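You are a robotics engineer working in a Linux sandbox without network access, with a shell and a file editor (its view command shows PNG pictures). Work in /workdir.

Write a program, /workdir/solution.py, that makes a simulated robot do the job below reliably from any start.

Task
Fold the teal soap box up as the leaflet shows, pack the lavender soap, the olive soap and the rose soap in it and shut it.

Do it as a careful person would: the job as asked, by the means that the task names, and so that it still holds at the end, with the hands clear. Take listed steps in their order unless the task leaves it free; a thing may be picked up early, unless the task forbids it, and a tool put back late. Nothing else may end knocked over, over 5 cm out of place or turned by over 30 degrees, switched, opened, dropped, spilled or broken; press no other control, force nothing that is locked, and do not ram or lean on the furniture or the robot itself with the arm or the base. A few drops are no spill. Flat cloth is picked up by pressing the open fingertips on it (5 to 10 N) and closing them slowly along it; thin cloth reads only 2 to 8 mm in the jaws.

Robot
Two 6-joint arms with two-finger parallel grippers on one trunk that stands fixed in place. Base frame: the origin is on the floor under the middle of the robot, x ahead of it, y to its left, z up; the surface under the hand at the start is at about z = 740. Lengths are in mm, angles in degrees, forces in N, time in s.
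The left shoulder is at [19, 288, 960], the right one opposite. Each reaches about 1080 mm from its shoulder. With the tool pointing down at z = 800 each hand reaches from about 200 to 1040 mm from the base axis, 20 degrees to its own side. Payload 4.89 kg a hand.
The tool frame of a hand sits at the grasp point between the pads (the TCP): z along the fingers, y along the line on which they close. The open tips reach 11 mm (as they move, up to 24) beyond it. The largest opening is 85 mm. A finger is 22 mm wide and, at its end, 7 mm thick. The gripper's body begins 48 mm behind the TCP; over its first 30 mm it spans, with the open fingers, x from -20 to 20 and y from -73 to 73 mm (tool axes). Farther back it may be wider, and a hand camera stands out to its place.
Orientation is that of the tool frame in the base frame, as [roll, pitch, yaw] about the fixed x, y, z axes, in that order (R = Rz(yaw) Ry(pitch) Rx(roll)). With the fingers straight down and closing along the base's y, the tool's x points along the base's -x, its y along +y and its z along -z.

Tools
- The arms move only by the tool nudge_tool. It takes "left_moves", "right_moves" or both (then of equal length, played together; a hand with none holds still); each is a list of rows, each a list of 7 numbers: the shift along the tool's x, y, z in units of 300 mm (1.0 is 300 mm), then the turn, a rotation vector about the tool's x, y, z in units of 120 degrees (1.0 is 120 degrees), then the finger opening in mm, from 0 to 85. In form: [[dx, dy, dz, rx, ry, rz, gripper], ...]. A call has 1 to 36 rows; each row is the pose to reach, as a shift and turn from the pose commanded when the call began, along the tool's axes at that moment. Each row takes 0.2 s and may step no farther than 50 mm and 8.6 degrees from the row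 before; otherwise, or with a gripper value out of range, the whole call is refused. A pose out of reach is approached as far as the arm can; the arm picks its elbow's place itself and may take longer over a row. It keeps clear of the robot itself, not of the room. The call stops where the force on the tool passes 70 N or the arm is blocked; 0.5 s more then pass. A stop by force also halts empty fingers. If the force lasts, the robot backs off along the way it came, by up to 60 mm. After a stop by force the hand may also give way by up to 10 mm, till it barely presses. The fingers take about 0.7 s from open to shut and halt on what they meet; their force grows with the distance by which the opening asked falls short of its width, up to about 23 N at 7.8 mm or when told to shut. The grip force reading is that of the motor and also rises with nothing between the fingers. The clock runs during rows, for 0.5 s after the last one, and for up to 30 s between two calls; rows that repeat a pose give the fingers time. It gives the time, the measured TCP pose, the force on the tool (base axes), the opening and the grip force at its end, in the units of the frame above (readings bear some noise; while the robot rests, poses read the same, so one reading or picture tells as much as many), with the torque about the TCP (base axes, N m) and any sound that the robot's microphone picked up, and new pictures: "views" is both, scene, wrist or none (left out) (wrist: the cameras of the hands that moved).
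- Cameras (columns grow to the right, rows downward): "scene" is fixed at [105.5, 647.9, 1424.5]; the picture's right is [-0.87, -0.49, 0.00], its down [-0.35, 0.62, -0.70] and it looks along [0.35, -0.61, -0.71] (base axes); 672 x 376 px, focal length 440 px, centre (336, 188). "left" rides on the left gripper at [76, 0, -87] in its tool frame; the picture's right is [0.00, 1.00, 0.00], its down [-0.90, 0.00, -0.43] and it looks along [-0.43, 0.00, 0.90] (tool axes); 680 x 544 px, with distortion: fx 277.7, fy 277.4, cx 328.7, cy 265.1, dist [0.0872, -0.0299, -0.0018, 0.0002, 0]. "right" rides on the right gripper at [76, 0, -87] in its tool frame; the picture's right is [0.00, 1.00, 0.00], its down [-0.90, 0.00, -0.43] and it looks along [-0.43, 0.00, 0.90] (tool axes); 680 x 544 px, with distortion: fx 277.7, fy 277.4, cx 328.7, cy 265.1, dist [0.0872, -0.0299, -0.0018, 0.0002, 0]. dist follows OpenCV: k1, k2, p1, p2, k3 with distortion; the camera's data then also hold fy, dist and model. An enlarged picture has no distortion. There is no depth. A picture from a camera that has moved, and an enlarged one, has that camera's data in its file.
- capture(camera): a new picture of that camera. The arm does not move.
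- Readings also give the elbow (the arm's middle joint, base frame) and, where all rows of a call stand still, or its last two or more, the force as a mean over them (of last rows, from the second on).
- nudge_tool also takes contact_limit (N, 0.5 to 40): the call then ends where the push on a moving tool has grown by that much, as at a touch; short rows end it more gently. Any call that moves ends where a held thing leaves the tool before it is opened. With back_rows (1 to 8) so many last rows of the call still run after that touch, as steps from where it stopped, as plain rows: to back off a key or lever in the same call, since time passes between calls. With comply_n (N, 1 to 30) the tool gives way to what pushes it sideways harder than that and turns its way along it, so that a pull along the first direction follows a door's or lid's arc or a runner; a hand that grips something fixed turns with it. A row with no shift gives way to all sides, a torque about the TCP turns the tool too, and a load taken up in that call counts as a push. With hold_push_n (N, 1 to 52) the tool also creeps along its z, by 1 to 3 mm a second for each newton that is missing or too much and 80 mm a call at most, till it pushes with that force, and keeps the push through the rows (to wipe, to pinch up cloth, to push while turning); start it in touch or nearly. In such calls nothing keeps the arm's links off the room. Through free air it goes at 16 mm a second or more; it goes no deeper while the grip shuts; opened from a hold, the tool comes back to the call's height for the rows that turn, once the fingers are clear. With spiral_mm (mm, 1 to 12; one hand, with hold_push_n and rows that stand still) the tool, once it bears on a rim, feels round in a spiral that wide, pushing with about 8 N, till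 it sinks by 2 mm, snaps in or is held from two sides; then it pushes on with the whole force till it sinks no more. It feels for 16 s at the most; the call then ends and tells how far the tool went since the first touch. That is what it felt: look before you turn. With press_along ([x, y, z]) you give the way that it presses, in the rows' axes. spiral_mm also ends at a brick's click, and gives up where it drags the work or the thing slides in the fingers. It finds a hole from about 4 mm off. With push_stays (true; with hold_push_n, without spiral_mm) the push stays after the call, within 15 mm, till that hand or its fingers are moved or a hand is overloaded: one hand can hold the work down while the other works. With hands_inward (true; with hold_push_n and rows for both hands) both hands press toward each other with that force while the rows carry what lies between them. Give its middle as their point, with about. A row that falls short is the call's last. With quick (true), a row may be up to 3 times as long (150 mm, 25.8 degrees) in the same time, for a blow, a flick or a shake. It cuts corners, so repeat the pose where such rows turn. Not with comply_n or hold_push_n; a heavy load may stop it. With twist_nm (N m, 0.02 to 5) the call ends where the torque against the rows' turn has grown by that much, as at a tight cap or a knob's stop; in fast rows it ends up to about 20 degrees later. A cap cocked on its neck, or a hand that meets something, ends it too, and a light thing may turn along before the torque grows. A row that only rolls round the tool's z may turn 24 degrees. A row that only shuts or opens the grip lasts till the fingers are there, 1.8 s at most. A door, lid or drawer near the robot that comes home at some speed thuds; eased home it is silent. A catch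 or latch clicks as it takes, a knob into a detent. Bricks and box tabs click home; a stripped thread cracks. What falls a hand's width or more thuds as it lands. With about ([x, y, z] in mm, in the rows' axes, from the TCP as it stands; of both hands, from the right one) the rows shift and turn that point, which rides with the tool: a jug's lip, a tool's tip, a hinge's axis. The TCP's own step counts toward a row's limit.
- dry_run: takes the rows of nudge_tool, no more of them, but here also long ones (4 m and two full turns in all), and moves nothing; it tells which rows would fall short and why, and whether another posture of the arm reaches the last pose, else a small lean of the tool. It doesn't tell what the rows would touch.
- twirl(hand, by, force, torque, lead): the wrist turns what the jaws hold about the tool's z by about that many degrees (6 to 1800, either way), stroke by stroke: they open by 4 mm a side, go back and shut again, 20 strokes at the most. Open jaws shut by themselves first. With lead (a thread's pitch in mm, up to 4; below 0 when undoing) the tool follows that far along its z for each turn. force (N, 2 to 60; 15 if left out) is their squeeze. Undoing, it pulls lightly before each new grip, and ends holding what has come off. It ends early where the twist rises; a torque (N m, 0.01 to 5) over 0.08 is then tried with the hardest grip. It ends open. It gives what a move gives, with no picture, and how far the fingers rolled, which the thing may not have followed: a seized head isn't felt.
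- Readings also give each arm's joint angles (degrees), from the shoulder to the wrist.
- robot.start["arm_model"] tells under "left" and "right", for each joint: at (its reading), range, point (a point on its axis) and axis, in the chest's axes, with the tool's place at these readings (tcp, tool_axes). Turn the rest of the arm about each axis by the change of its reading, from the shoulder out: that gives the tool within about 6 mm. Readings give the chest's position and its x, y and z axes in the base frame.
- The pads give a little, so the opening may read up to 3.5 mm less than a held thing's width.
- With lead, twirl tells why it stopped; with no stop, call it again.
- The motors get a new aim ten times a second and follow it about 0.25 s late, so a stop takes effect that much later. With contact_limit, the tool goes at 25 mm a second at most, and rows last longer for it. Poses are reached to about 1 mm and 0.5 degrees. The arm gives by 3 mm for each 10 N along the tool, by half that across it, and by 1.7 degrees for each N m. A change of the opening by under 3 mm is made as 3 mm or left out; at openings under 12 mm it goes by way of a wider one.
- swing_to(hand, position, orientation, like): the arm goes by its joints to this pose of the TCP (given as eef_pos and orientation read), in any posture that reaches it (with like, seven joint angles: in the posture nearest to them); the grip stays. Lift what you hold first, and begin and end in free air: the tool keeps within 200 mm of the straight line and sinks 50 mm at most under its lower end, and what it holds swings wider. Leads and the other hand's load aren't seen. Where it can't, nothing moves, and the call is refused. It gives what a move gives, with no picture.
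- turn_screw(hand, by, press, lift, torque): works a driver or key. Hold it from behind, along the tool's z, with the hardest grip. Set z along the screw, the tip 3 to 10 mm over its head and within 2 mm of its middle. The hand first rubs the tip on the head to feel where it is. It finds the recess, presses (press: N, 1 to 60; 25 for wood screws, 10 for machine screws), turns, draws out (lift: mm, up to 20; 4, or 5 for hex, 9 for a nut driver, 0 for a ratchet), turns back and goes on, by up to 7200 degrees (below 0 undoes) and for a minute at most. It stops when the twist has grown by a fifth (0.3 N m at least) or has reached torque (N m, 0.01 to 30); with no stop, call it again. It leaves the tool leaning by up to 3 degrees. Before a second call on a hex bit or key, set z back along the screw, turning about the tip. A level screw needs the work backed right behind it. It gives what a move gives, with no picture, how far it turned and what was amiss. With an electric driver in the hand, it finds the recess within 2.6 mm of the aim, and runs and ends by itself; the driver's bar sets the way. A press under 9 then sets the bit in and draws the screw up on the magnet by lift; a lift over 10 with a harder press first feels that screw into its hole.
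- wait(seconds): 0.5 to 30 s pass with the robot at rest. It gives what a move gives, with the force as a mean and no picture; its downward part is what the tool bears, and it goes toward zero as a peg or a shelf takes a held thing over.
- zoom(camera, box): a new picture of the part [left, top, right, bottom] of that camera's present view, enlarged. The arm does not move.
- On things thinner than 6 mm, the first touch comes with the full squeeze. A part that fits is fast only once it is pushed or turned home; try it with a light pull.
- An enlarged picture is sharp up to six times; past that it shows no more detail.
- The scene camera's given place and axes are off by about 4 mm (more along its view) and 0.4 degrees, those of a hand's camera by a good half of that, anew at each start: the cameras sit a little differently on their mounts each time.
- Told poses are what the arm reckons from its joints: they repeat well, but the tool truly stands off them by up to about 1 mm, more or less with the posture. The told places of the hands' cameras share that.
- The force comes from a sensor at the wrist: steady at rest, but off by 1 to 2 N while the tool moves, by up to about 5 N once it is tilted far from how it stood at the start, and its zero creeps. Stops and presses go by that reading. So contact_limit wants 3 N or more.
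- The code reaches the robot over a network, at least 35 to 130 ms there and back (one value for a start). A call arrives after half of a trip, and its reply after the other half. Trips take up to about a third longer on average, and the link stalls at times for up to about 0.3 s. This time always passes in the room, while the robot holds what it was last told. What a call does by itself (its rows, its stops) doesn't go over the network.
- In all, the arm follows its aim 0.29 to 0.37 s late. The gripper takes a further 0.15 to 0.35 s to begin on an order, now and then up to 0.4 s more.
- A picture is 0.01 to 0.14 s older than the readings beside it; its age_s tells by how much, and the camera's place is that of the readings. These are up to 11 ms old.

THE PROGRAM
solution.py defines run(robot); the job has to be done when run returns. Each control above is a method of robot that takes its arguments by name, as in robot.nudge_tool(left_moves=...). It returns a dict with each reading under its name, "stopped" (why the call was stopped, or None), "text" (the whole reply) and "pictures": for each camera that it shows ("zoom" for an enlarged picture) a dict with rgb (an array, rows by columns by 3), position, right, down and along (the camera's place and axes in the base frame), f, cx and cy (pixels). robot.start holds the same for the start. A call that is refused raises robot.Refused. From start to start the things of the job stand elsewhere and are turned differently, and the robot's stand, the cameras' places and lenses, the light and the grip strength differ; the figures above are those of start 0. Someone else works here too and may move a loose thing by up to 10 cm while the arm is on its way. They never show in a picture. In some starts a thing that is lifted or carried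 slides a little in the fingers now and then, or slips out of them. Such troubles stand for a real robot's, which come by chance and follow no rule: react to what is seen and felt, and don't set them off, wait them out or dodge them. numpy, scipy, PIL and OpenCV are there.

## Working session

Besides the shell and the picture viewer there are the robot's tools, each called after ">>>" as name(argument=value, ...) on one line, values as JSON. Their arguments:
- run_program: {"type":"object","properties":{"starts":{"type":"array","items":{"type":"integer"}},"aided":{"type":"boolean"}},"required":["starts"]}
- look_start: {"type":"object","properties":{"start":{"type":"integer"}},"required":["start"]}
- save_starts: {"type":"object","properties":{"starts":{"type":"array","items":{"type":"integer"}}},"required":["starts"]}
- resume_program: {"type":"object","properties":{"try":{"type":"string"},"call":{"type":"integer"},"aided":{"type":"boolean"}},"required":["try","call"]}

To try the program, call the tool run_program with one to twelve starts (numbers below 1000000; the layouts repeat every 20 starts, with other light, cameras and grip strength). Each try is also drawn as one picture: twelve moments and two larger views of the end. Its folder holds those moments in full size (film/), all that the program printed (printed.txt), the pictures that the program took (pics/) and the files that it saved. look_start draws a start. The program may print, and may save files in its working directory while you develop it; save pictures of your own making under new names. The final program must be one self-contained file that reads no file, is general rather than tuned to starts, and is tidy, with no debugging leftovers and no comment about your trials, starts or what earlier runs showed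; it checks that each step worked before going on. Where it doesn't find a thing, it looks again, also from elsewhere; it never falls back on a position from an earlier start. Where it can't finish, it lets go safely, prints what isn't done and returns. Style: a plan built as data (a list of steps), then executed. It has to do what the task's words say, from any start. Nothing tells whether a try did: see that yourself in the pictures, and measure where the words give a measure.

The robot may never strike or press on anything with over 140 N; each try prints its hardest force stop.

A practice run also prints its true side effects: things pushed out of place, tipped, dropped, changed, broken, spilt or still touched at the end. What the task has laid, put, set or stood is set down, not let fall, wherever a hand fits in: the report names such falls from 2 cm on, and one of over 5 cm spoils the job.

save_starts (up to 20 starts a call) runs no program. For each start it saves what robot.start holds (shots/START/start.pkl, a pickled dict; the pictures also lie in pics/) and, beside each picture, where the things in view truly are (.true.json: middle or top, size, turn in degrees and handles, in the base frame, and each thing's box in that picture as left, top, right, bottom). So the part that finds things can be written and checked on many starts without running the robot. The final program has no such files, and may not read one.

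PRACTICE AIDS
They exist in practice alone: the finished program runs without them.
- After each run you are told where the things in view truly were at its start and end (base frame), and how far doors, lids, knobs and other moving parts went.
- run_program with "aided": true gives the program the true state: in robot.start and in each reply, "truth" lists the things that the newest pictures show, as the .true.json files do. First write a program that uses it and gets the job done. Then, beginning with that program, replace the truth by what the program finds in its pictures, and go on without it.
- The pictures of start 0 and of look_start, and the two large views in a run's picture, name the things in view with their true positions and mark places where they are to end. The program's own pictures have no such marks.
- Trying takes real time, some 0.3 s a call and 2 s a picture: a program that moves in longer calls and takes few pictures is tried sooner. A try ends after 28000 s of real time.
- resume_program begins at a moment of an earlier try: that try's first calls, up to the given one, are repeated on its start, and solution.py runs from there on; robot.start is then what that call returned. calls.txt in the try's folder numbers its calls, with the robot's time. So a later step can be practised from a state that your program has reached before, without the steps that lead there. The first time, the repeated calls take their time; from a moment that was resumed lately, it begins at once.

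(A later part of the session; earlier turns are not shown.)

View /workdir/runs/047_start52/film.png

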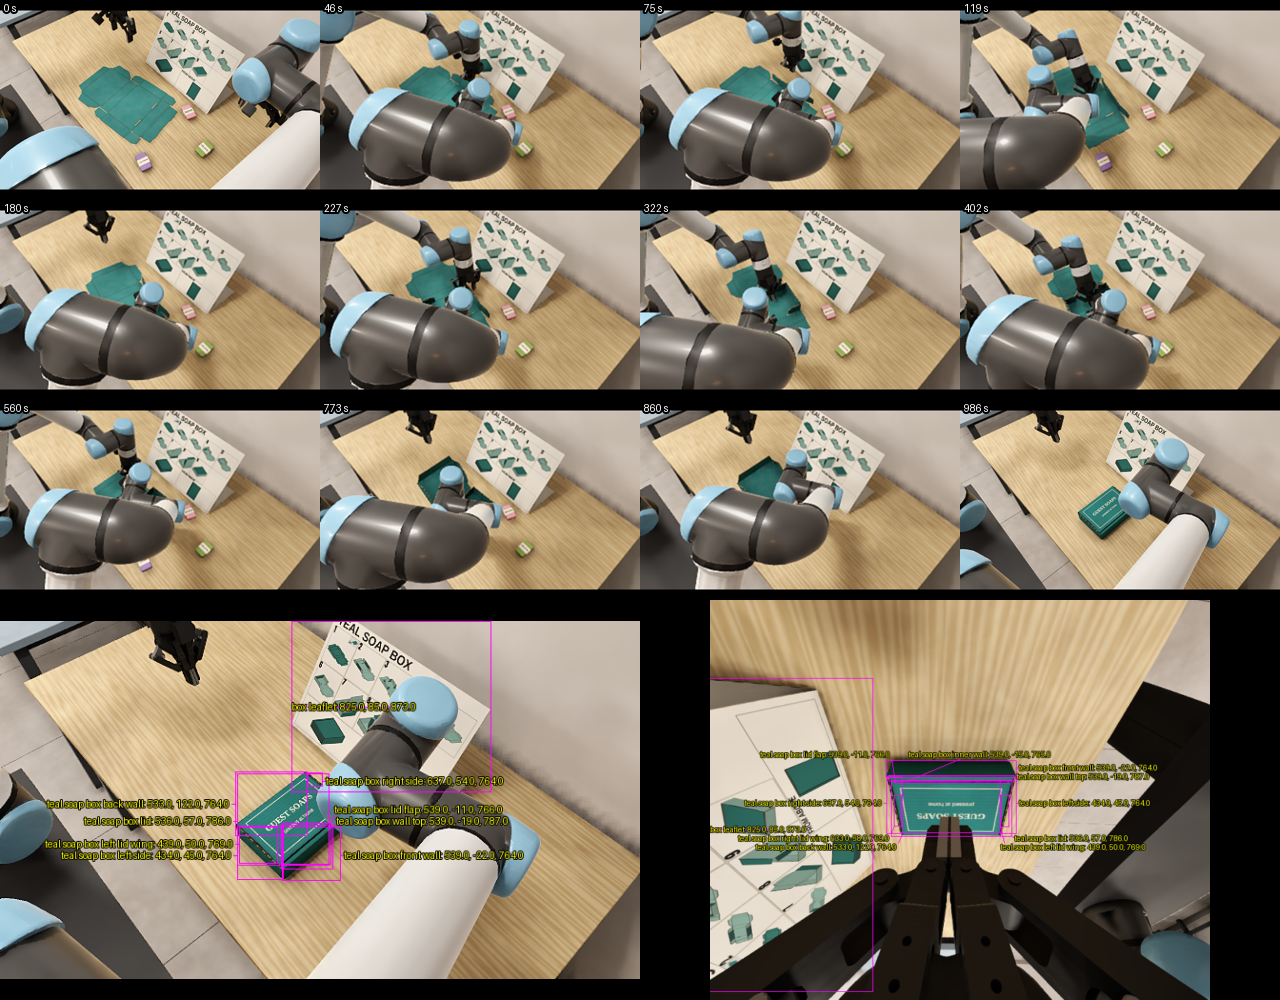

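```bash
cd /workdir && ls && wc -l src/*.py dev/*.py && cat dev/mk.sh && cat dev/harness.py && cat dev/all.py
```

```text
__pycache__
dev
pics
runs
shots
solution.py
src
src_034
src_035
src_040
src_047
start0
   156 src/a_head.py
   235 src/b_vision.py
   155 src/c_rig.py
   144 src/d_room.py
   491 src/e_steps.py
   227 src/f_pack.py
    81 src/g_plan.py
     7 dev/_state.py
     1 dev/all.py
    15 dev/cam.py
    39 dev/e1.py
    20 dev/e2.py
     3 dev/e3.py
     5 dev/ed.py
    85 dev/harness.py
    34 dev/lay.py
    85 dev/lib0.py
     4 dev/off.py
    62 dev/ops.py
    50 dev/ops2.py
    55 dev/ops3.py
    26 dev/ops4.py
    12 dev/ov.py
    17 dev/res.py
    28 dev/rooms.py
    12 dev/t1.py
    28 dev/t2.py
    23 dev/t3.py
    12 dev/t4.py
     6 dev/x.py
    23 dev/x1.py
    18 dev/x2.py
  2159 total
#!/bin/bash
cd /workdir; cat "$@" > solution.py; python3 -m py_compile solution.py

import pickle, time, traceback
np.set_printoptions(precision=1, suppress=True, linewidth=200)
LOG = open('log.txt', 'w')
def log(*a): print(*a, file=LOG, flush=True)
def short(n): return n.replace('teal soap box ', '')
TRUE_NAMES = {'front wall':'front wall','wall top':'wall top','inner wall':'inner wall','back wall':'back wall','lid':'lid','lid flap':'flap'}
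for e, w in (('near','left'),('far','right')):
    TRUE_NAMES.update({f'{w} side':f'{e} side', f'{w} front ear':f'{e} front ear', f'{w} back ear':f'{e} back ear', f'{w} lid wing':f'{e} wing'})
def abbr(n): return n if n in ('lid','flap') else ''.join(w[0] for w in n.split()) if n not in('front wall',) else 'FW'
def true_state(reply):
    T = {t['name']: t for t in reply.get('truth', [])}
    b = T.get('teal soap box'); pose = None
    ax = [np.array(t['axis']) for n, t in T.items() if n[14:] in ('back wall','lid','lid flap')] + [-np.array(t['axis']) for n, t in T.items() if n[14:] in ('front wall','inner wall','wall top')]
    if b: pose = np.array([*b['centre'][:2], np.degrees(np.arctan2(ax[0][1], ax[0][0])) if ax else b['yaw']])
    return pose, {TRUE_NAMES[short(n)]: t['now'] for n, t in T.items() if 'now' in t}, T

STATE = {'truth': {}, 'n': 0}
_view = Rig.view
def _v(self, hand):
    r = self.robot.capture(camera=hand)
    STATE['last'] = r; STATE['n'] += 1
    pose, ang, T = true_state(r); STATE['truth'].update(ang)
    if pose is not None: STATE['pose'] = pose
    v = View(r['pictures'][hand], hand, self.mounts); v.true = (pose, ang, T)
    return v
Rig.view = _v
_look = Job.look
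def _l(self, *hands, crease=None):
    before = (self.box.pose.copy(), dict(self.box.angles)); got = []
    keep = self.rig.view
    self.rig.view = lambda h: got.append(keep(h)) or got[-1]
    try: return _look(self, *hands, crease=crease)
    finally:
        del self.rig.view
        pickle.dump(dict(before=before, crease=crease, mounts=self.rig.mounts, views=[(v.hand, v.lens, v.true) for v in got], truth=dict(STATE['truth'])), open('look%03d.pkl' % STATE['n'], 'wb'))
        tr = STATE['truth']; A = self.box.angles
        ag = self.box.agreement(got); s = '  L%d %.2f' % (STATE['n'], ag); n0 = len(s)
        e = self.box.pose - STATE.get('pose', self.box.pose)
        if np.abs(e * (1, 1, 3)).max() > 1.7: s += ' e%s' % e
        if crease: s += ' %s=%.0f/%s' % (abbr(crease), A[crease], tr.get(crease))
        s += ' ' + ' '.join('%s%.0f/%.0f' % (abbr(n), A[n], tr[n]) for n in A if n != crease and n in tr and abs(A[n] - tr[n]) > 8 and any(n in v.true[1] for v in got))
        if ag < 0.8 or len(s) > n0 + 1: log(s)
Job.look = _l
PEEK = True
def peek(job, tag, hand='right', only=('lid', 'flap', 'back wall')):
    if not PEEK: return
    g = job.rig; pose, ang, T = true_state(g.robot.capture(camera=hand))
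    log('   ', tag, *['%s%s F%s' % (h[0], g.tip(h), g.force(h)) for h in HANDS], {abbr(n): ang.get(n) for n in only}, pose if pose is None else pose[:2])
_play = Rig.play
def _b(self, rows, **kw):
    try: return _play(self, rows, **kw)
    finally:
        extra = [l for l in self.reply['text'].split('\n') if not l.startswith(('clock', 'left_', 'right_', 'chest', 'left joints', 'right joints', 'stops so far', 'stopped'))]
        if extra: log('   text:', extra)
        st = self.reply['stopped']
        if st and 'changed by as much' not in st and 'held thing' not in st: log('   ', st[:110], [self.reply[h + '_joint angles'] for h in rows])
        for h in rows:
            f = np.linalg.norm(self.force(h))
            if f > 32 and 'hold_push_n' not in kw: log('    force', h, self.force(h), self.tip(h))
Rig.play = _b
def save_state(job, name):
    room = job.room and (job.room.edge, job.room.distances.astype(np.float16))
    pickle.dump((dict(pose=job.box.pose, angles=job.box.angles, room=room), job.soaps, job.rig.mounts, job.rig.opening), open(name, 'wb'))
def load_job(robot):
    job = Job(robot)
    if 'SAVED' in globals():
        import base64, zlib
        b, job.soaps, m, job.rig.opening = pickle.loads(zlib.decompress(base64.b64decode(SAVED)))
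        job.box.pose, job.box.angles = b['pose'], b['angles']; job.rig.mounts.update(m); job.rig.frame = job.box.pose
        if b.get('room'):
            job.room = Room.__new__(Room); job.room.edge, job.room.distances = b['room'][0], b['room'][1].astype(np.float32)
    return job
def dev_run(robot, first=0, last=99, job=None):
    job = job or load_job(robot)
    for i, step in enumerate(PLAN):
        if not first <= i <= last: continue
        log(i, step.action.__name__, 't%.1f' % job.rig.reply['clock'])
        save_state(job, 'state%02d.pkl' % i)
        try:
            if not carry_out(job, step): break
        except Exception: log(traceback.format_exc()); break
    else: save_state(job, 'state%02d.pkl' % (min(last, len(PLAN) - 1) + 1)); log('done t%.1f' % job.rig.reply['clock'])
    log('end', {abbr(n): a for n, a in STATE['truth'].items()})
    return job
def run(robot): dev_run(robot)
```

```bash
cd /workdir && cat src/a_head.py src/b_vision.py
```

```text
"""Fold the teal soap box, pack the three soaps in it and shut it.

Lengths are in mm, angles in degrees, forces in N.  Heights count from the table.  The box frame
has its origin in the middle of the box's base, X along the long walls (away from the robot) and
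Y toward the lid (to the robot's left).
"""
import re
from collections import namedtuple
from itertools import product

import cv2
import numpy as np
from scipy.ndimage import map_coordinates, maximum_filter1d
from scipy.optimize import least_squares, minimize
from scipy.spatial.transform import Rotation

TABLE = 740.0
UP = np.array([0.0, 0.0, 1.0])
HANDS = ("left", "right")
OTHER = {"left": "right", "right": "left"}
OWN_SIDE = {"left": 1, "right": -1}
ENDS = {"near": -1, "far": 1}
FRONT = ("front wall", "wall top", "inner wall")
SOAP_SIZE = np.array([68.0, 44.0, 19.0])

# Colours are (log red/green, log blue/green), counted from those of the table top.
COLOURS = {"table": (0.0, -0.01), "white": (-0.10, 0.17), "teal": (-0.70, 0.20),
           "lavender": (0.05, 0.50), "olive": (-0.21, -0.23), "rose": (0.13, 0.27)}
SOAPS = ("lavender", "olive", "rose")


class Trouble(Exception):
    """A step did not go as planned."""


def turn(axis, degrees):
    return Rotation.from_rotvec(np.multiply(axis, degrees), degrees=True).as_matrix()


def polar(degrees):
    return np.array([np.cos(np.radians(degrees)), np.sin(np.radians(degrees))])


def placed(points, pose):
    """Points (X, Y) of a thing that lies at pose (x, y, yaw), in the base frame."""
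    return np.asarray(points, float) @ turn(UP, pose[2])[:2, :2].T + pose[:2]


def grid(xs, ys):
    return np.stack(np.meshgrid(xs, ys, indexing="ij"), -1).astype(float)


# ---------------------------------------------------------------- the blank

HALF_CARD = 1.4
Panel = namedtuple("Panel", "parent hinge out outline")


def strip(y0, y1, half0, half1):
    return [(-half0, y0), (half0, y0), (half1, y1), (-half1, y1)]


def blank_panels():
    """Each panel with its parent, a point on its crease, the way out from it and its outline."""
    panels = {
        "base": (None, (0, 0), (0, 0), strip(-71.5, 71.5, 101.5, 101.5)),
        "front wall": ("base", (0, -71.5), (0, -1), strip(-71.5, -116.6, 101.5, 101.5)),
        "wall top": ("front wall", (0, -116.6), (0, -1), strip(-116.6, -123.2, 98.7, 98.7)),
        "inner wall": ("wall top", (0, -123.2), (0, -1), strip(-123.2, -167.3, 98.0, 95.3)),
        "back wall": ("base", (0, 71.5), (0, 1), strip(71.5, 116.7, 101.5, 101.5)),
        "lid": ("back wall", (0, 116.7), (0, 1), strip(116.7, 249.7, 97.2, 97.2)),
        "flap": ("lid", (0, 249.7), (0, 1), strip(249.7, 286.5, 91.8, 80.3)),
    }
    pairs = {
        "side": ("base", (101.5, 0), (1, 0),
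                 [(101.5, -68.2), (146.5, -68.2), (146.5, 68.2), (101.5, 68.2)]),
        "front ear": ("side", (0, -68.2), (0, -1),
                      [(144.5, -68.2), (144.5, -108), (134.8, -127.5), (106.2, -127.5), (106.2, -68.2)]),
        "back ear": ("side", (0, 68.2), (0, 1),
                     [(144.5, 68.2), (144.5, 100), (134.8, 119.8), (106.2, 119.8), (106.2, 68.2)]),
        "wing": ("lid", (97.2, 0), (1, 0),
                 [(97.2, 123), (106, 126.5), (118.2, 137.7), (133.8, 164), (133.8, 229.3), (97.2, 243.3)]),
    }
    for end, sign in ENDS.items():
        for name, (parent, *shape) in pairs.items():
            parent = f"{end} side" if parent == "side" else parent
            panels[f"{end} {name}"] = (parent, *(np.multiply(part, (sign, 1)) for part in shape))
    return {name: Panel(parent, *(np.array(part, float) for part in shape))
            for name, (parent, *shape) in panels.items()}


PANELS = blank_panels()
Rim = namedtuple("Rim", "panel point out creased")


def panel_edges(panel):
    """Start, end and outward normal of each edge of a panel."""
    middle = panel.outline.mean(0)
    for a, b in zip(panel.outline, np.roll(panel.outline, -1, 0)):
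        out = np.array([b[1] - a[1], a[0] - b[0]]) / np.linalg.norm(b - a)
        yield a, b, out * np.sign(out @ (a - middle))


def rim_points(spacing=4.0):
    """Points along the edges of all panels, in the flat blank."""
    rows = []
    for index, (name, panel) in enumerate(PANELS.items()):
        creases = [p for n, p in PANELS.items() if p.parent and name in (n, p.parent)]
        for a, b, out in panel_edges(panel):
            creased = any(abs((a - p.hinge) @ p.out) + abs((b - p.hinge) @ p.out) < 0.1 for p in creases)
            count = max(1, int(np.linalg.norm(b - a) / spacing))
            for share in (np.arange(count) + 1) / (count + 1):
                rows.append((index, (*(a + share * (b - a)), 0.0), (*out, 0.0), creased))
    return Rim(*(np.array(column) for column in zip(*rows)))


RIM = rim_points()


def panel_frames(pose, angles):
    """Rotations and shifts that take each panel from the flat blank to where it is."""
    frames = {}
    for name, panel in PANELS.items():
        if panel.parent is None:
            frames[name] = turn(UP, pose[2]), np.array([pose[0], pose[1], HALF_CARD])
            continue
        axes, shift = frames[panel.parent]
        hinge = np.array([*panel.hinge, 0.0])
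        folded = axes @ turn((panel.out[1], -panel.out[0], 0), angles[name]) if angles[name] else axes
        frames[name] = folded, shift + (axes - folded) @ hinge
    return tuple(np.array(column) for column in zip(*frames.values()))


def crease_range(name, step):
    """Angles at which a crease may be found: ears can bend backward, walls stop at the sides."""
    return np.arange(-34.5 if name.endswith("ear") else 0.5, 92 if name in ("front wall", "back wall") else 125, step)


def panel_corners(pose, angles):
    return [panel.outline @ axes[:, :2].T + shift
            for panel, axes, shift in zip(PANELS.values(), *panel_frames(pose, angles))]


def card_along(eye, points, frames):
    """Where the ray from the eye through each point first meets card: 1 is at the point."""
    nearest = np.full(len(points), np.inf)
    for panel, axes, shift in zip(PANELS.values(), *frames):
        start, rays = (eye - shift) @ axes, (points - eye) @ axes
        share = -start[2] / np.where(np.abs(rays[:, 2]) < 1e-9, 1e-9, rays[:, 2])
        spots = start[:2] + share[:, None] * rays[:, :2]
        inside = share > 0
        for a, _, out in panel_edges(panel):
            inside &= (spots - a) @ out < 0.3
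        nearest = np.where(inside, np.minimum(nearest, share), nearest)
    return nearest


# ---------------------------------------------------------------- pictures

CLEAR_ROWS = 300
TEAL_EDGE = -0.33


class View:
    """A hand camera's picture.  mounts holds the shift and turn by which each camera is off."""

    def __init__(self, picture, hand, mounts):
        self.hand, self.mounts, self.lens = hand, mounts, picture
        self.told_axes = np.array([picture["right"], picture["down"], picture["along"]], float)
        self.told_eye = np.array(picture["position"], float) - TABLE * UP
        rgb = picture["rgb"].astype(np.float32)
        colour = np.log((rgb[..., [0, 2]] + 12) / (rgb[..., [1]] + 12))
        red, blue = colour[..., 0], colour[..., 1]
        woody = (red > -0.02) & (red < 0.32) & (blue > -0.5) & (blue < -0.14) & (rgb[..., 1] > 80)
        if woody.sum() < 500:
            raise Trouble("the table is not in view")
        self.colour = colour - np.median(colour[woody], 0).astype(np.float32)
        self.red = self.colour[..., 0].copy()
        self.dark = (rgb.max(2) < 75) & (self.red > TEAL_EDGE)
        gripper = cv2.morphologyEx(self.dark.astype(np.uint8), cv2.MORPH_OPEN, np.ones((9, 9)))
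        self.clear = cv2.dilate(gripper, np.ones((13, 13))) == 0
        self.clear[CLEAR_ROWS:] = False

    def camera(self):
        mount = self.mounts[self.hand]
        return self.told_eye + mount[:3] @ self.told_axes, turn(mount[3:], 1) @ self.told_axes

    def project(self, points):
        """Pixels of points; those outside the lens's field get a place off the picture."""
        eye, axes = self.camera()
        seen = (points - eye) @ axes.T
        x, y = (seen[..., i] / np.maximum(seen[..., 2], 1e-3) for i in (0, 1))
        k1, k2, p1, p2, k3 = self.lens["dist"]
        r2 = x * x + y * y
        bulge = 1 + r2 * (k1 + r2 * (k2 + r2 * k3))
        u = x * bulge + 2 * p1 * x * y + p2 * (r2 + 2 * x * x)
        v = y * bulge + p1 * (r2 + 2 * y * y) + 2 * p2 * x * y
        pixels = np.stack([self.lens["cx"] + self.lens["f"] * u, self.lens["cy"] + self.lens["fy"] * v], -1)
        return np.where((r2 < 2.2)[..., None], pixels, -50.0)

    @staticmethod
    def read(layer, pixels, order=0):
        return map_coordinates(layer, [pixels[..., 1], pixels[..., 0]], order=order)

    def kinds(self):
        """For each pixel the index of the nearest of COLOURS, or -1 where it is too dark to tell."""
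        colour = cv2.GaussianBlur(self.colour, (0, 0), 0.8)
        distances = [((colour - np.float32(known)) ** 2).sum(2) for known in COLOURS.values()]
        return np.where(self.dark, -1, np.argmin(distances, 0))

    def rim_in_sight(self, frames):
        """The rim points at which this picture should change from teal to something else."""
        eye = self.camera()[0]
        axes, shifts = (part[RIM.panel] for part in frames)
        middles = np.einsum("nij,nj->ni", axes, RIM.point) + shifts
        outs = np.einsum("nij,nj->ni", axes, RIM.out)
        faces = HALF_CARD * np.sign(((eye - middles) * axes[:, :, 2]).sum(1))
        points = middles + faces[:, None] * axes[:, :, 2]
        pixels = self.project(points)
        along = self.project(points + np.cross(axes[:, :, 2], outs)) - pixels
        normals = along[:, ::-1] * (1, -1) / (np.linalg.norm(along, axis=1, keepdims=True) + 1e-9)
        width = ((self.project(points + outs) - pixels) * normals).sum(1)
        rays = (eye - points) / np.linalg.norm(eye - points, axis=1, keepdims=True)
        cut_shows = ~RIM.creased & ((rays * outs).sum(1) > 0.5)
        against_room = np.isinf(card_along(eye, middles + 5.5 * outs, frames))
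        wanted = ((cut_shows | against_room) & (card_along(eye, points, frames) > 0.99)
                  & self.read(self.clear, pixels) & (np.abs(width) > 0.1))
        index = np.flatnonzero(wanted)
        return index, faces[index], pixels[index], (normals * np.sign(width)[:, None])[index]

    def teal_within(self, frames):
        """The teal pixels less the other ones inside the outline of the box."""
        points = np.einsum("nij,nj->ni", frames[0][RIM.panel], RIM.point) + frames[1][RIM.panel]
        pixels, inside = self.project(points), np.zeros(self.red.shape, np.uint8)
        for index in range(len(PANELS)):
            outline = pixels[(RIM.panel == index) & (pixels[:, 0] != -50)]
            if len(outline) > 2:
                cv2.fillPoly(inside, [np.int32(np.round(outline))], 1)
        colours = self.red[(inside > 0) & self.clear]
        return np.count_nonzero(colours < TEAL_EDGE) - np.count_nonzero(colours > TEAL_EDGE / 3)

    def edges_near(self, pixels, normals, span):
        """How far along each normal teal ends; NaN where it does not within span pixels."""
        offsets = np.arange(-span, span + 0.1, 0.5)
        probes = pixels[:, None] + offsets[None, :, None] * normals[:, None]
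        level = self.read(self.red, probes, order=1) - TEAL_EDGE
        ends = (level[:, :-1] < 0) & (level[:, 1:] >= 0) & self.read(self.clear, probes[:, 1:])
        places = offsets[:-1] + 0.5 * level[:, :-1] / np.minimum(level[:, :-1] - level[:, 1:], -1e-6)
        best = np.argmin(np.where(ends, np.abs(places), np.inf), 1)
        return np.where(ends.any(1), places[np.arange(len(best)), best], np.nan)


class Box:
    """Where the box is believed to lie and how far each of its creases is folded."""

    def __init__(self, pose=(0, 0, 0), angles=None):
        self.pose = np.array(pose, float)
        self.angles = angles or {name: 0.0 for name in PANELS if name != "base"}

    def become(self, other):
        self.pose, self.angles = other.pose, other.angles

    def frames(self):
        return panel_frames(self.pose, self.angles)

    def matches(self, views, span=2.5):
        """For each rim point in sight, whether the pictures bear it out."""
        frames = self.frames()
        return np.concatenate([np.isfinite(view.edges_near(*view.rim_in_sight(frames)[2:], span)) for view in views])

    def agreement(self, views):
        found = self.matches(views)
        return found.sum() / max(len(found), 40)

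    def evidence(self, views, span):
        """Edges that are found and card that looks teal count for the present shape, others against."""
        found, frames = self.matches(views, span), self.frames()
        return 1.5 * found.sum() - 0.5 * len(found) + sum(view.teal_within(frames) for view in views) / 25

    def fit(self, views, spans=(8, 4, 2.5), leeway=1.5, loose=(), mounts=None):
        """Fit the pose, the folded creases and, if given, the cameras' mounts to the pictures."""
        creases = [name for name, angle in self.angles.items() if angle]
        hands = list(mounts or ())
        first = np.concatenate([self.pose, [self.angles[name] for name in creases], np.zeros(6 * len(hands))])
        spread = np.concatenate([[leeway, leeway, leeway / 3], [4 if name in loose else 1 for name in creases],
                                 ([2.5] * 3 + [0.25] * 3) * len(hands)])

        def adopt(values):
            self.pose = values[:3].copy()
            self.angles.update(zip(creases, values[3:]))
            for hand, mount in zip(hands, values[3 + len(creases):].reshape(-1, 6)):
                mounts[hand] = mount.copy()

        def misfit(values):
            adopt(values)
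            axes, shifts = self.frames()
            errors = [(values - first) / spread]
            for view, panel, local, seen, normals in sightings:
                points = np.einsum("nij,nj->ni", axes[panel], local) + shifts[panel]
                error = ((view.project(points) - seen) * normals).sum(1)
                errors.append(error / np.sqrt(1 + np.abs(error) * 6 / span))
            return np.concatenate(errors)

        values = first
        for span in spans:
            sightings = []
            for view in views:
                index, faces, pixels, normals = view.rim_in_sight(self.frames())
                offsets = view.edges_near(pixels, normals, span)
                found = np.isfinite(offsets)
                local = RIM.point[index] + faces[:, None] * UP
                seen = pixels + offsets[:, None] * normals
                sightings.append((view, RIM.panel[index][found], local[found], seen[found], normals[found]))
            values = least_squares(misfit, values, max_nfev=8, x_scale=np.minimum(spread, 3)).x
            adopt(values)

    def varied(self, pose=None, angles=()):
        return Box(self.pose if pose is None else pose, {**self.angles, **dict(angles)})

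    def measured(self, views, *names):
        """The box with these creases measured anywhere in their range."""
        box = self
        if len(names) > 1:
            shapes = product(*(crease_range(name, 15) for name in names))
            box = max((self.varied(angles=zip(names, shape)) for shape in shapes), key=lambda b: b.evidence(views, 5))
        for name in names:
            trials = [box.varied(angles={name: angle}) for angle in crease_range(name, 2.5)]
            scores = np.array([trial.evidence(views, 3.5) for trial in trials])
            peaks = sorted(np.flatnonzero(scores == maximum_filter1d(scores, 7)), key=lambda peak: -scores[peak])[:3]
            for peak in peaks:
                trials[peak].fit(views, spans=(5, 2.5), loose=names)
            box = max((trials[peak] for peak in peaks), key=lambda b: b.evidence(views, 2))
        return box


# ---------------------------------------------------------------- the table from above

CELL = 4.0
MAP_X, MAP_Y = np.arange(100, 1000, CELL), np.arange(-700, 800, CELL)


def kind_maps(views, height=0.0):
    """For each picture, the kind of colour seen at each cell of the table; -2 where unseen."""
    cells = grid(MAP_X, MAP_Y)
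    points = np.dstack([cells, np.full(cells.shape[:2], height)])
    maps = []
    for view in views:
        pixels = view.project(points)
        maps.append(np.where(view.read(view.clear, pixels), view.read(view.kinds(), pixels), -2))
    return np.array(maps)


def is_kind(kinds, *names):
    return np.isin(kinds, [list(COLOURS).index(name) for name in names])


def to_cells(points):
    return (np.asarray(points)[..., :2] - (MAP_X[0], MAP_Y[0])) / CELL


def paint(shape, polygons):
    """A map of the cells inside any of the polygons, which are given in cells."""
    mask = np.zeros(shape, np.uint8)
    for polygon in polygons:
        cv2.fillConvexPoly(mask, np.int32(np.round(polygon[:, ::-1] * 8)), 1, shift=3)
    return mask


def search_box(box, views):
    """Look over the whole table for a box of that shape."""
    maps = kind_maps(views)
    teal, seen = is_kind(maps, "teal").sum(0), (maps > -2).sum(0)
    votes = np.where(seen > 0, 2 * teal / np.maximum(seen, 1) - 1, 0).astype(np.float32)
    radius = int(320 / CELL)
    padded = np.pad(votes, radius)
    matches = []
    for yaw in np.arange(-90, 90, 3.0):
        corners = [part[:, :2] / CELL + radius for part in panel_corners((0, 0, yaw), box.angles)]
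        shape = paint((2 * radius + 1,) * 2, corners).astype(np.float32)
        _, score, _, (column, row) = cv2.minMaxLoc(cv2.matchTemplate(padded, shape, cv2.TM_CCORR))
        matches.append((score, (MAP_X[row], MAP_Y[column], yaw)))

    def misfit(pose):
        return -sum(view.teal_within(panel_frames(pose, box.angles)) for view in views)

    fits = [minimize(misfit, guess, method="Nelder-Mead", options={
        "initial_simplex": guess + np.vstack([np.zeros(3), np.diag([25, 25, 8])]), "xatol": 1, "fatol": 50})
        for guess in (np.array(max(matches)[1]), box.pose)]
    found = box.varied(min(fits, key=lambda fit: fit.fun).x)
    found.fit(views, spans=(12, 8, 4, 2.5), leeway=50)
    return found
```

```bash
cd /workdir && cat src/c_rig.py src/d_room.py
```

```text
# ---------------------------------------------------------------- the hands

Way = namedtuple("Way", "tip axes opening", defaults=(None, None, None))
BASE_FRAME = np.zeros(3)
ROWS_PER_CALL = 24


def fingers_down(spin=0.0, lean=0.0):
    """Tool axes.  At spin 0 the fingers close along Y; lean tips the hand's body toward +Y."""
    return turn((-1, 0, 0), lean) @ turn(UP, spin) @ np.diag([-1.0, 1.0, -1.0])


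def crosswise(hand, lean=0.0):
    """Fingers close along X; the camera, and the body by lean, go away from the other hand."""
    return fingers_down(-90 * OWN_SIDE[hand], lean * OWN_SIDE[hand])


def at_pose(way, pose, rise=0.0, opening=None):
    """A way that is given in the frame of a thing, in the base frame with the thing at that pose."""
    spin = turn(UP, pose[2])
    return Way((*pose[:2], rise) + spin @ way.tip, spin @ way.axes, opening)


def tip_length(opening):
    """How far the fingertips reach beyond the TCP."""
    return 24.3 - 57.15 + np.sqrt(57.15 ** 2 - (opening / 2 - 5.5) ** 2)


class Rig:
    """Moves the fingertips along ways that are given in the frame of a thing on the table."""

    def __init__(self, robot):
        self.robot, self.reply = robot, robot.start
        self.frame = BASE_FRAME
        self.aim = {hand: self.measured(hand) for hand in HANDS}
        self.opening = {hand: float(np.clip(self.gap(hand), 0, 85)) for hand in HANDS}
        self.mounts = {hand: np.zeros(6) for hand in HANDS}
        self.clicks = 0

    def call(self, control, **arguments):
        self.reply = getattr(self.robot, control)(**arguments)
        self.clicks += sum(line.count("click") for line in self.reply["text"].splitlines() if "heard" in line)

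    def measured(self, hand):
        axes = Rotation.from_euler("xyz", self.reply[f"{hand}_orientation"], degrees=True).as_matrix()
        return np.array(self.reply[f"{hand}_eef_pos"], float), axes

    def frame_in_base(self):
        return np.array([self.frame[0], self.frame[1], TABLE]), turn(UP, self.frame[2])

    def tip(self, hand):
        (origin, spin), (tcp, axes) = self.frame_in_base(), self.measured(hand)
        return (tcp + axes[:, 2] * tip_length(self.opening[hand]) - origin) @ spin

    def axes(self, hand):
        return self.frame_in_base()[1].T @ self.aim[hand][1]

    def force(self, hand):
        force = self.reply.get(f"{hand}_mean force") or self.reply[f"{hand}_contact_force"]
        return np.array(force) @ self.frame_in_base()[1]

    def gap(self, hand):
        return self.reply[f"{hand}_gripper_width"]

    def view(self, hand):
        return View(self.robot.capture(camera=hand)["pictures"][hand], hand, self.mounts)

    def wait(self, seconds):
        self.call("wait", seconds=seconds)

    def key_poses(self, hand, ways):
        origin, spin = self.frame_in_base()
        (tcp, axes), opening = self.aim[hand], self.opening[hand]
        poses = []
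        for way in ways:
            axes = axes if way.axes is None else spin @ way.axes
            opening = opening if way.opening is None else way.opening
            if way.tip is not None:
                tcp = origin + spin @ np.array(way.tip, float) - axes[:, 2] * tip_length(opening)
            poses.append((tcp, axes, opening))
        return poses

    def rows(self, keys, step):
        """The poses of each hand, row by row, such that the hands pass their key poses together."""
        keys = {hand: [(*self.aim[hand], None), *poses] for hand, poses in keys.items()}
        rows = {hand: [] for hand in keys}
        for leg in range(max(len(poses) for poses in keys.values()) - 1):
            ends = {hand: (poses + poses[-1:] * (leg + 1))[leg:leg + 2] for hand, poses in keys.items()}
            swings = {hand: Rotation.from_matrix(a[1].T @ b[1]).as_rotvec(degrees=True)
                      for hand, (a, b) in ends.items()}
            count = int(np.ceil(max(1, *(np.linalg.norm(swing) / 6.001 for swing in swings.values()),
                                    *(np.linalg.norm(b[0] - a[0]) / (step + 0.001) for a, b in ends.values()))))
            for hand, (a, b) in ends.items():
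                rows[hand] += [(a[0] + share * (b[0] - a[0]), a[1] @ turn(swings[hand], share), b[2])
                               for share in np.arange(1, count + 1) / count]
        return rows

    def play(self, rows, **options):
        """Send one call's rows.  Gives the reason why it ended early, if it did."""
        moves = {}
        for hand, poses in rows.items():
            here, facing = self.aim[hand]
            moves[f"{hand}_moves"] = [
                [*((tcp - here) @ facing / 300).tolist(),
                 *(Rotation.from_matrix(facing.T @ axes).as_rotvec(degrees=True) / 120).tolist(), float(opening)]
                for tcp, axes, opening in poses]
        self.call("nudge_tool", **moves, **options)
        stop = self.reply["stopped"] or ("out of reach" if "out of reach" in self.reply["text"] else None)
        for hand, poses in rows.items():
            tcp, axes, self.opening[hand] = poses[-1]
            self.aim[hand] = self.measured(hand) if stop or "hold_push_n" in options else (tcp, axes)
        return stop

    def move_both(self, ways, step=25.0, rest=0, may_stop=False, **options):
        """Pass the ways, at most step mm a row, then rest some rows.  Tells whether a stop came."""
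        rows = self.rows({hand: self.key_poses(hand, ways[hand]) for hand in ways}, step)
        rows = {hand: poses + poses[-1:] * rest for hand, poses in rows.items()}
        while any(rows.values()):
            played = ROWS_PER_CALL
            stop = self.play({hand: poses[:played] for hand, poses in rows.items()}, **options)
            if stop and may_stop:
                return True
            if stop:
                # Card that gives way between the fingers is reported like a thing that is lost.
                gave_way = re.search(r"row (\d+).*held thing left", stop)
                if not gave_way:
                    raise Trouble(f"a move ended early ({stop})")
                played = max(1, int(gave_way.group(1)))
            rows = {hand: poses[played:] for hand, poses in rows.items()}
            if stop:
                rows = self.rows(rows, step)
        return False

    def move(self, hand, *ways, **options):
        return self.move_both({hand: ways}, **options)

    def feel(self, hand, *ways, limit=4.0, step=2.0):
        """Move gently until something is touched.  Tells whether it was."""
        return self.move(hand, *ways, step=step, may_stop=True, contact_limit=limit)

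    def press(self, hand, force, *ways, stays=True, **options):
        """Press straight down; the push stays while the other hand works."""
        along = (-UP @ self.axes(hand)).tolist()
        self.move(hand, *(ways or [Way()]), hold_push_n=force, push_stays=stays, press_along=along,
                  **{"rest": 8, **options})

    def lift(self, hand, height):
        """Rise straight up, then take the aim from the reading, as a push leaves it too deep."""
        x, y, z = self.tip(hand)
        self.move(hand, *(Way((x, y, level)) for level in (z + 1.5, z + 4, z + 10, max(height, z + 20))), rest=2)
        (tcp, axes), (aim, facing) = self.measured(hand), self.aim[hand]
        askew = np.degrees(Rotation.from_matrix(axes.T @ facing).magnitude())
        self.aim[hand] = (tcp if np.linalg.norm(tcp - aim) > 1.2 else aim, axes if askew > 0.7 else facing)


# ---------------------------------------------------------------- soaps, and room to work

def soap_outline(pose, spacing=6.0):
    half = SOAP_SIZE[:2] / 2
    corners = half * [(-1, -1), (1, -1), (1, 1), (-1, 1), (-1, -1)]
    sides = [np.linspace(a, b, int(np.linalg.norm(b - a) / spacing)) for a, b in zip(corners, corners[1:])]
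    return placed(np.vstack(sides), pose)


def spot_soap(name, views):
    """The pose of a soap that lies flat, from the picture that shows it best; None if none does."""
    ways = polar(np.arange(0, 360, 15.0))
    corners = (SOAP_SIZE[:2] / 2 - 4) * [(-1, -1), (1, -1), (1, 1), (-1, 1)]
    found = []
    for view in views:
        eye = view.camera()[0]
        mask = is_kind(view.kinds(), name) & view.clear
        mask = cv2.morphologyEx(mask.astype(np.uint8), cv2.MORPH_OPEN, np.ones((3, 3)))
        cells = grid(MAP_X, MAP_Y)
        seen = view.read(mask, view.project(np.dstack([cells, np.full(cells.shape[:2], 15.0)])))
        heaps = cv2.blur(seen.astype(np.float32), (17, 17))
        if heaps.max() < 0.15:
            continue
        middle = cells[np.unravel_index(np.argmax(cv2.GaussianBlur(heaps, (0, 0), 3)), heaps.shape)]
        near = middle + grid(*[np.arange(-60, 60, 0.7)] * 2).reshape(-1, 2)
        points = near[view.read(mask, view.project(np.c_[near, np.full(len(near), 15.0)])) > 0]
        extents = np.percentile(points @ ways, 99.7, axis=0)

        def misfit(values):
            top = placed(corners, values[:3])
            foot = top + (eye[:2] - top) * 11 / (eye[2] - 4)
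            return (np.vstack([top, foot]) @ ways).max(0) + 3 + values[3] - extents

        x, y = np.linalg.eigh(np.cov(points.T))[1][:, 1]
        fit = least_squares(misfit, [*points.mean(0), np.degrees(np.arctan2(y, x)), 0])
        error = np.sqrt(np.mean(fit.fun ** 2)) + abs(fit.x[3]) / 2
        if error < 3.0:
            found.append((error + np.linalg.norm(eye - (*middle, 0)) / 150, fit.x[:3]))
    return min(found, key=lambda entry: entry[0])[1] if found else None


def box_rim(box, pose):
    """The box's rim points with the box at that pose."""
    axes, shifts = (part[RIM.panel] for part in panel_frames(pose, box.angles))
    return np.einsum("nij,nj->ni", axes, RIM.point) + shifts


# What each stage of the work needs round the box.  hands: places with the room wanted there from
# tall things and from soaps.  feet: places where a finger stands on the table.  wrists: places
# where a wrist comes nearest to the robot, with the reach wanted there beyond the least.  A tightly
# folded arm can wedge its fingertips on the table, hence the extra reach where they touch it.
Needs = namedtuple("Needs", "hands feet wrists")
SIDE_NEEDS = {end: Needs(hands=[(160 * sign, 10, 54, 34)], feet=[(162 * sign, 0)], wrists=[(169 * sign, 0, 0)])
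              for end, sign in ENDS.items()}
TRAY_NEEDS = Needs(
    hands=[(160, 10, 54, 34), (-160, 10, 54, 34), (145, 104, 50, 30), (-145, 104, 50, 30),
           (145, -104, 50, 30), (-145, -104, 50, 30), (0, -190, 70, 40), (0, -280, 75, 0)],
    feet=[(-166, 0)], wrists=[(-169, 0, 0), (-145, 143, 0), (-145, -143, 0), (0, -176, 100), (0, -337, 0)])
LID_NEEDS = Needs(
    hands=[(150, 200, 50, 34), (-150, 200, 50, 34), (0, 300, 75, 40), (0, 400, 80, 0), (0, -200, 75, 0),
           (60, 0, 65, 0)],
    feet=[(-154, 200)], wrists=[(-143, 200, 80), (0, 296, 80), (-97, 355, 0), (0, 520, 0)])
SHUT_NEEDS = Needs(hands=[(0, 300, 75, 0), (0, 400, 80, 0), (0, -200, 75, 0)],
                   feet=[(-100, 0)], wrists=[(0, 400, 0), (0, 520, 0), (0, -260, 0)])
PEDESTALS = np.array([(60, 420), (60, -420)])
LEAST_REACH, EASY_REACH, MOST_REACH = 274, 600, 885
LEAN_REACH = 4.9    # mm by which a wrist moves out for each degree that the hand leans


def reaches(points):
    """How far the left and the right arm have to reach for these points."""
    return np.linalg.norm(points[..., None, :] - PEDESTALS, axis=-1)


def handier(*points):
    """The hand that gets at all these points with more ease."""
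    return HANDS[np.argmin(np.abs(reaches(np.array(points)) - EASY_REACH).max(0))]


class Room:
    """The table's near edge, and how far each place on the table is from anything tall."""

    def __init__(self, views, box, soaps):
        maps = kind_maps(views)
        seen = (maps > -2).sum(0)
        bare = (2 * is_kind(maps, "table").sum(0) >= seen) & (seen > 0)
        known = [to_cells(part) for part in panel_corners(box.pose, box.angles)]
        known = cv2.dilate(paint(bare.shape, known), np.ones((5, 5)))
        for pose in soaps.values():
            known |= cv2.dilate(paint(bare.shape, [to_cells(soap_outline(pose))]), np.ones((11, 11)))
        free = cv2.medianBlur((bare | (known > 0)).astype(np.uint8), 3)
        abreast = np.abs(MAP_Y - box.pose[1]) < 350
        self.edge = MAP_X[np.argmax(free[:, abreast].mean(1) > 0.6)]
        free[MAP_X < self.edge + 20] = 1
        self.distances = cv2.distanceTransform(free, cv2.DIST_L2, 5) * CELL - CELL / 2

    def from_tall(self, points):
        return map_coordinates(self.distances, np.moveaxis(to_cells(points), -1, 0), order=1)

    @staticmethod
    def from_soaps(points, soaps):
        distances = np.full(np.shape(points)[:-1], 500.0)
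        for pose in soaps:
            beyond = np.abs((points - pose[:2]) @ turn(UP, pose[2])[:2, :2]) - SOAP_SIZE[:2] / 2
            distances = np.minimum(distances, np.linalg.norm(np.maximum(beyond, 0), axis=-1))
        return distances

    @staticmethod
    def from_pedestals(points):
        return reaches(points).min(-1) - LEAST_REACH

    def shortfall(self, needs, places, yaw, soaps, margin=0.0):
        """By how many mm the hands would be cramped with the box at each of these places."""
        needs = Needs(*map(np.array, needs))
        hands, feet, wrists = (places[..., None, :] + placed(part[:, :2], (0, 0, yaw)) for part in needs)
        ends = places[..., None, :] + placed([(-85, 0), (85, 0)], (0, 0, yaw))
        wants = [needs.hands[:, 2] - self.from_tall(hands), needs.hands[:, 3] - self.from_soaps(hands, soaps),
                 self.edge - feet[..., 0], needs.wrists[:, 2] - self.from_pedestals(wrists),
                 reaches(ends).max(-1) - MOST_REACH]
        return np.maximum(np.concatenate(wants, -1).max(-1) + margin, 0)

    def can_slide(self, rim, start, goal, soaps):
        def gap(share):
            points = placed(rim, start + share * (goal - start))
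            return min(self.from_tall(points).min(), self.from_soaps(points, soaps).min())

        return gap(1) > 12 and all(gap(share) > min(gap(0) - 2 + 16 * share, 12) for share in np.arange(1, 16) / 16)

    def best_place(self, box, stages, soaps, yaws):
        """The best pose for these stages, the first above all, that the box can be slid to in one go."""
        places = grid(np.arange(340, 700, 4.0), np.arange(-120, 380, 8.0)).reshape(-1, 2)
        costs = np.array([
            sum(self.shortfall(needs, places, yaw, soaps, margin=12) * weight for needs, weight in zip(stages, (1, 0.2)))
            + 0.02 * np.maximum(places[:, 1] - 120, 0) + 0.2 * max(abs(yaw) - 6, 0)
            + 0.02 * np.linalg.norm(places - box.pose[:2], axis=1) + 0.03 * abs(yaw - box.pose[2]) for yaw in yaws])
        rim = box_rim(box, (0, 0, 0))[::4, :2]
        for index in np.argsort(costs, axis=None)[:40000:2]:
            row, column = np.unravel_index(index, costs.shape)
            goal = np.array([*places[column], yaws[row]])
            if self.can_slide(rim, box.pose, goal, soaps):
                return goal
        return box.pose
```

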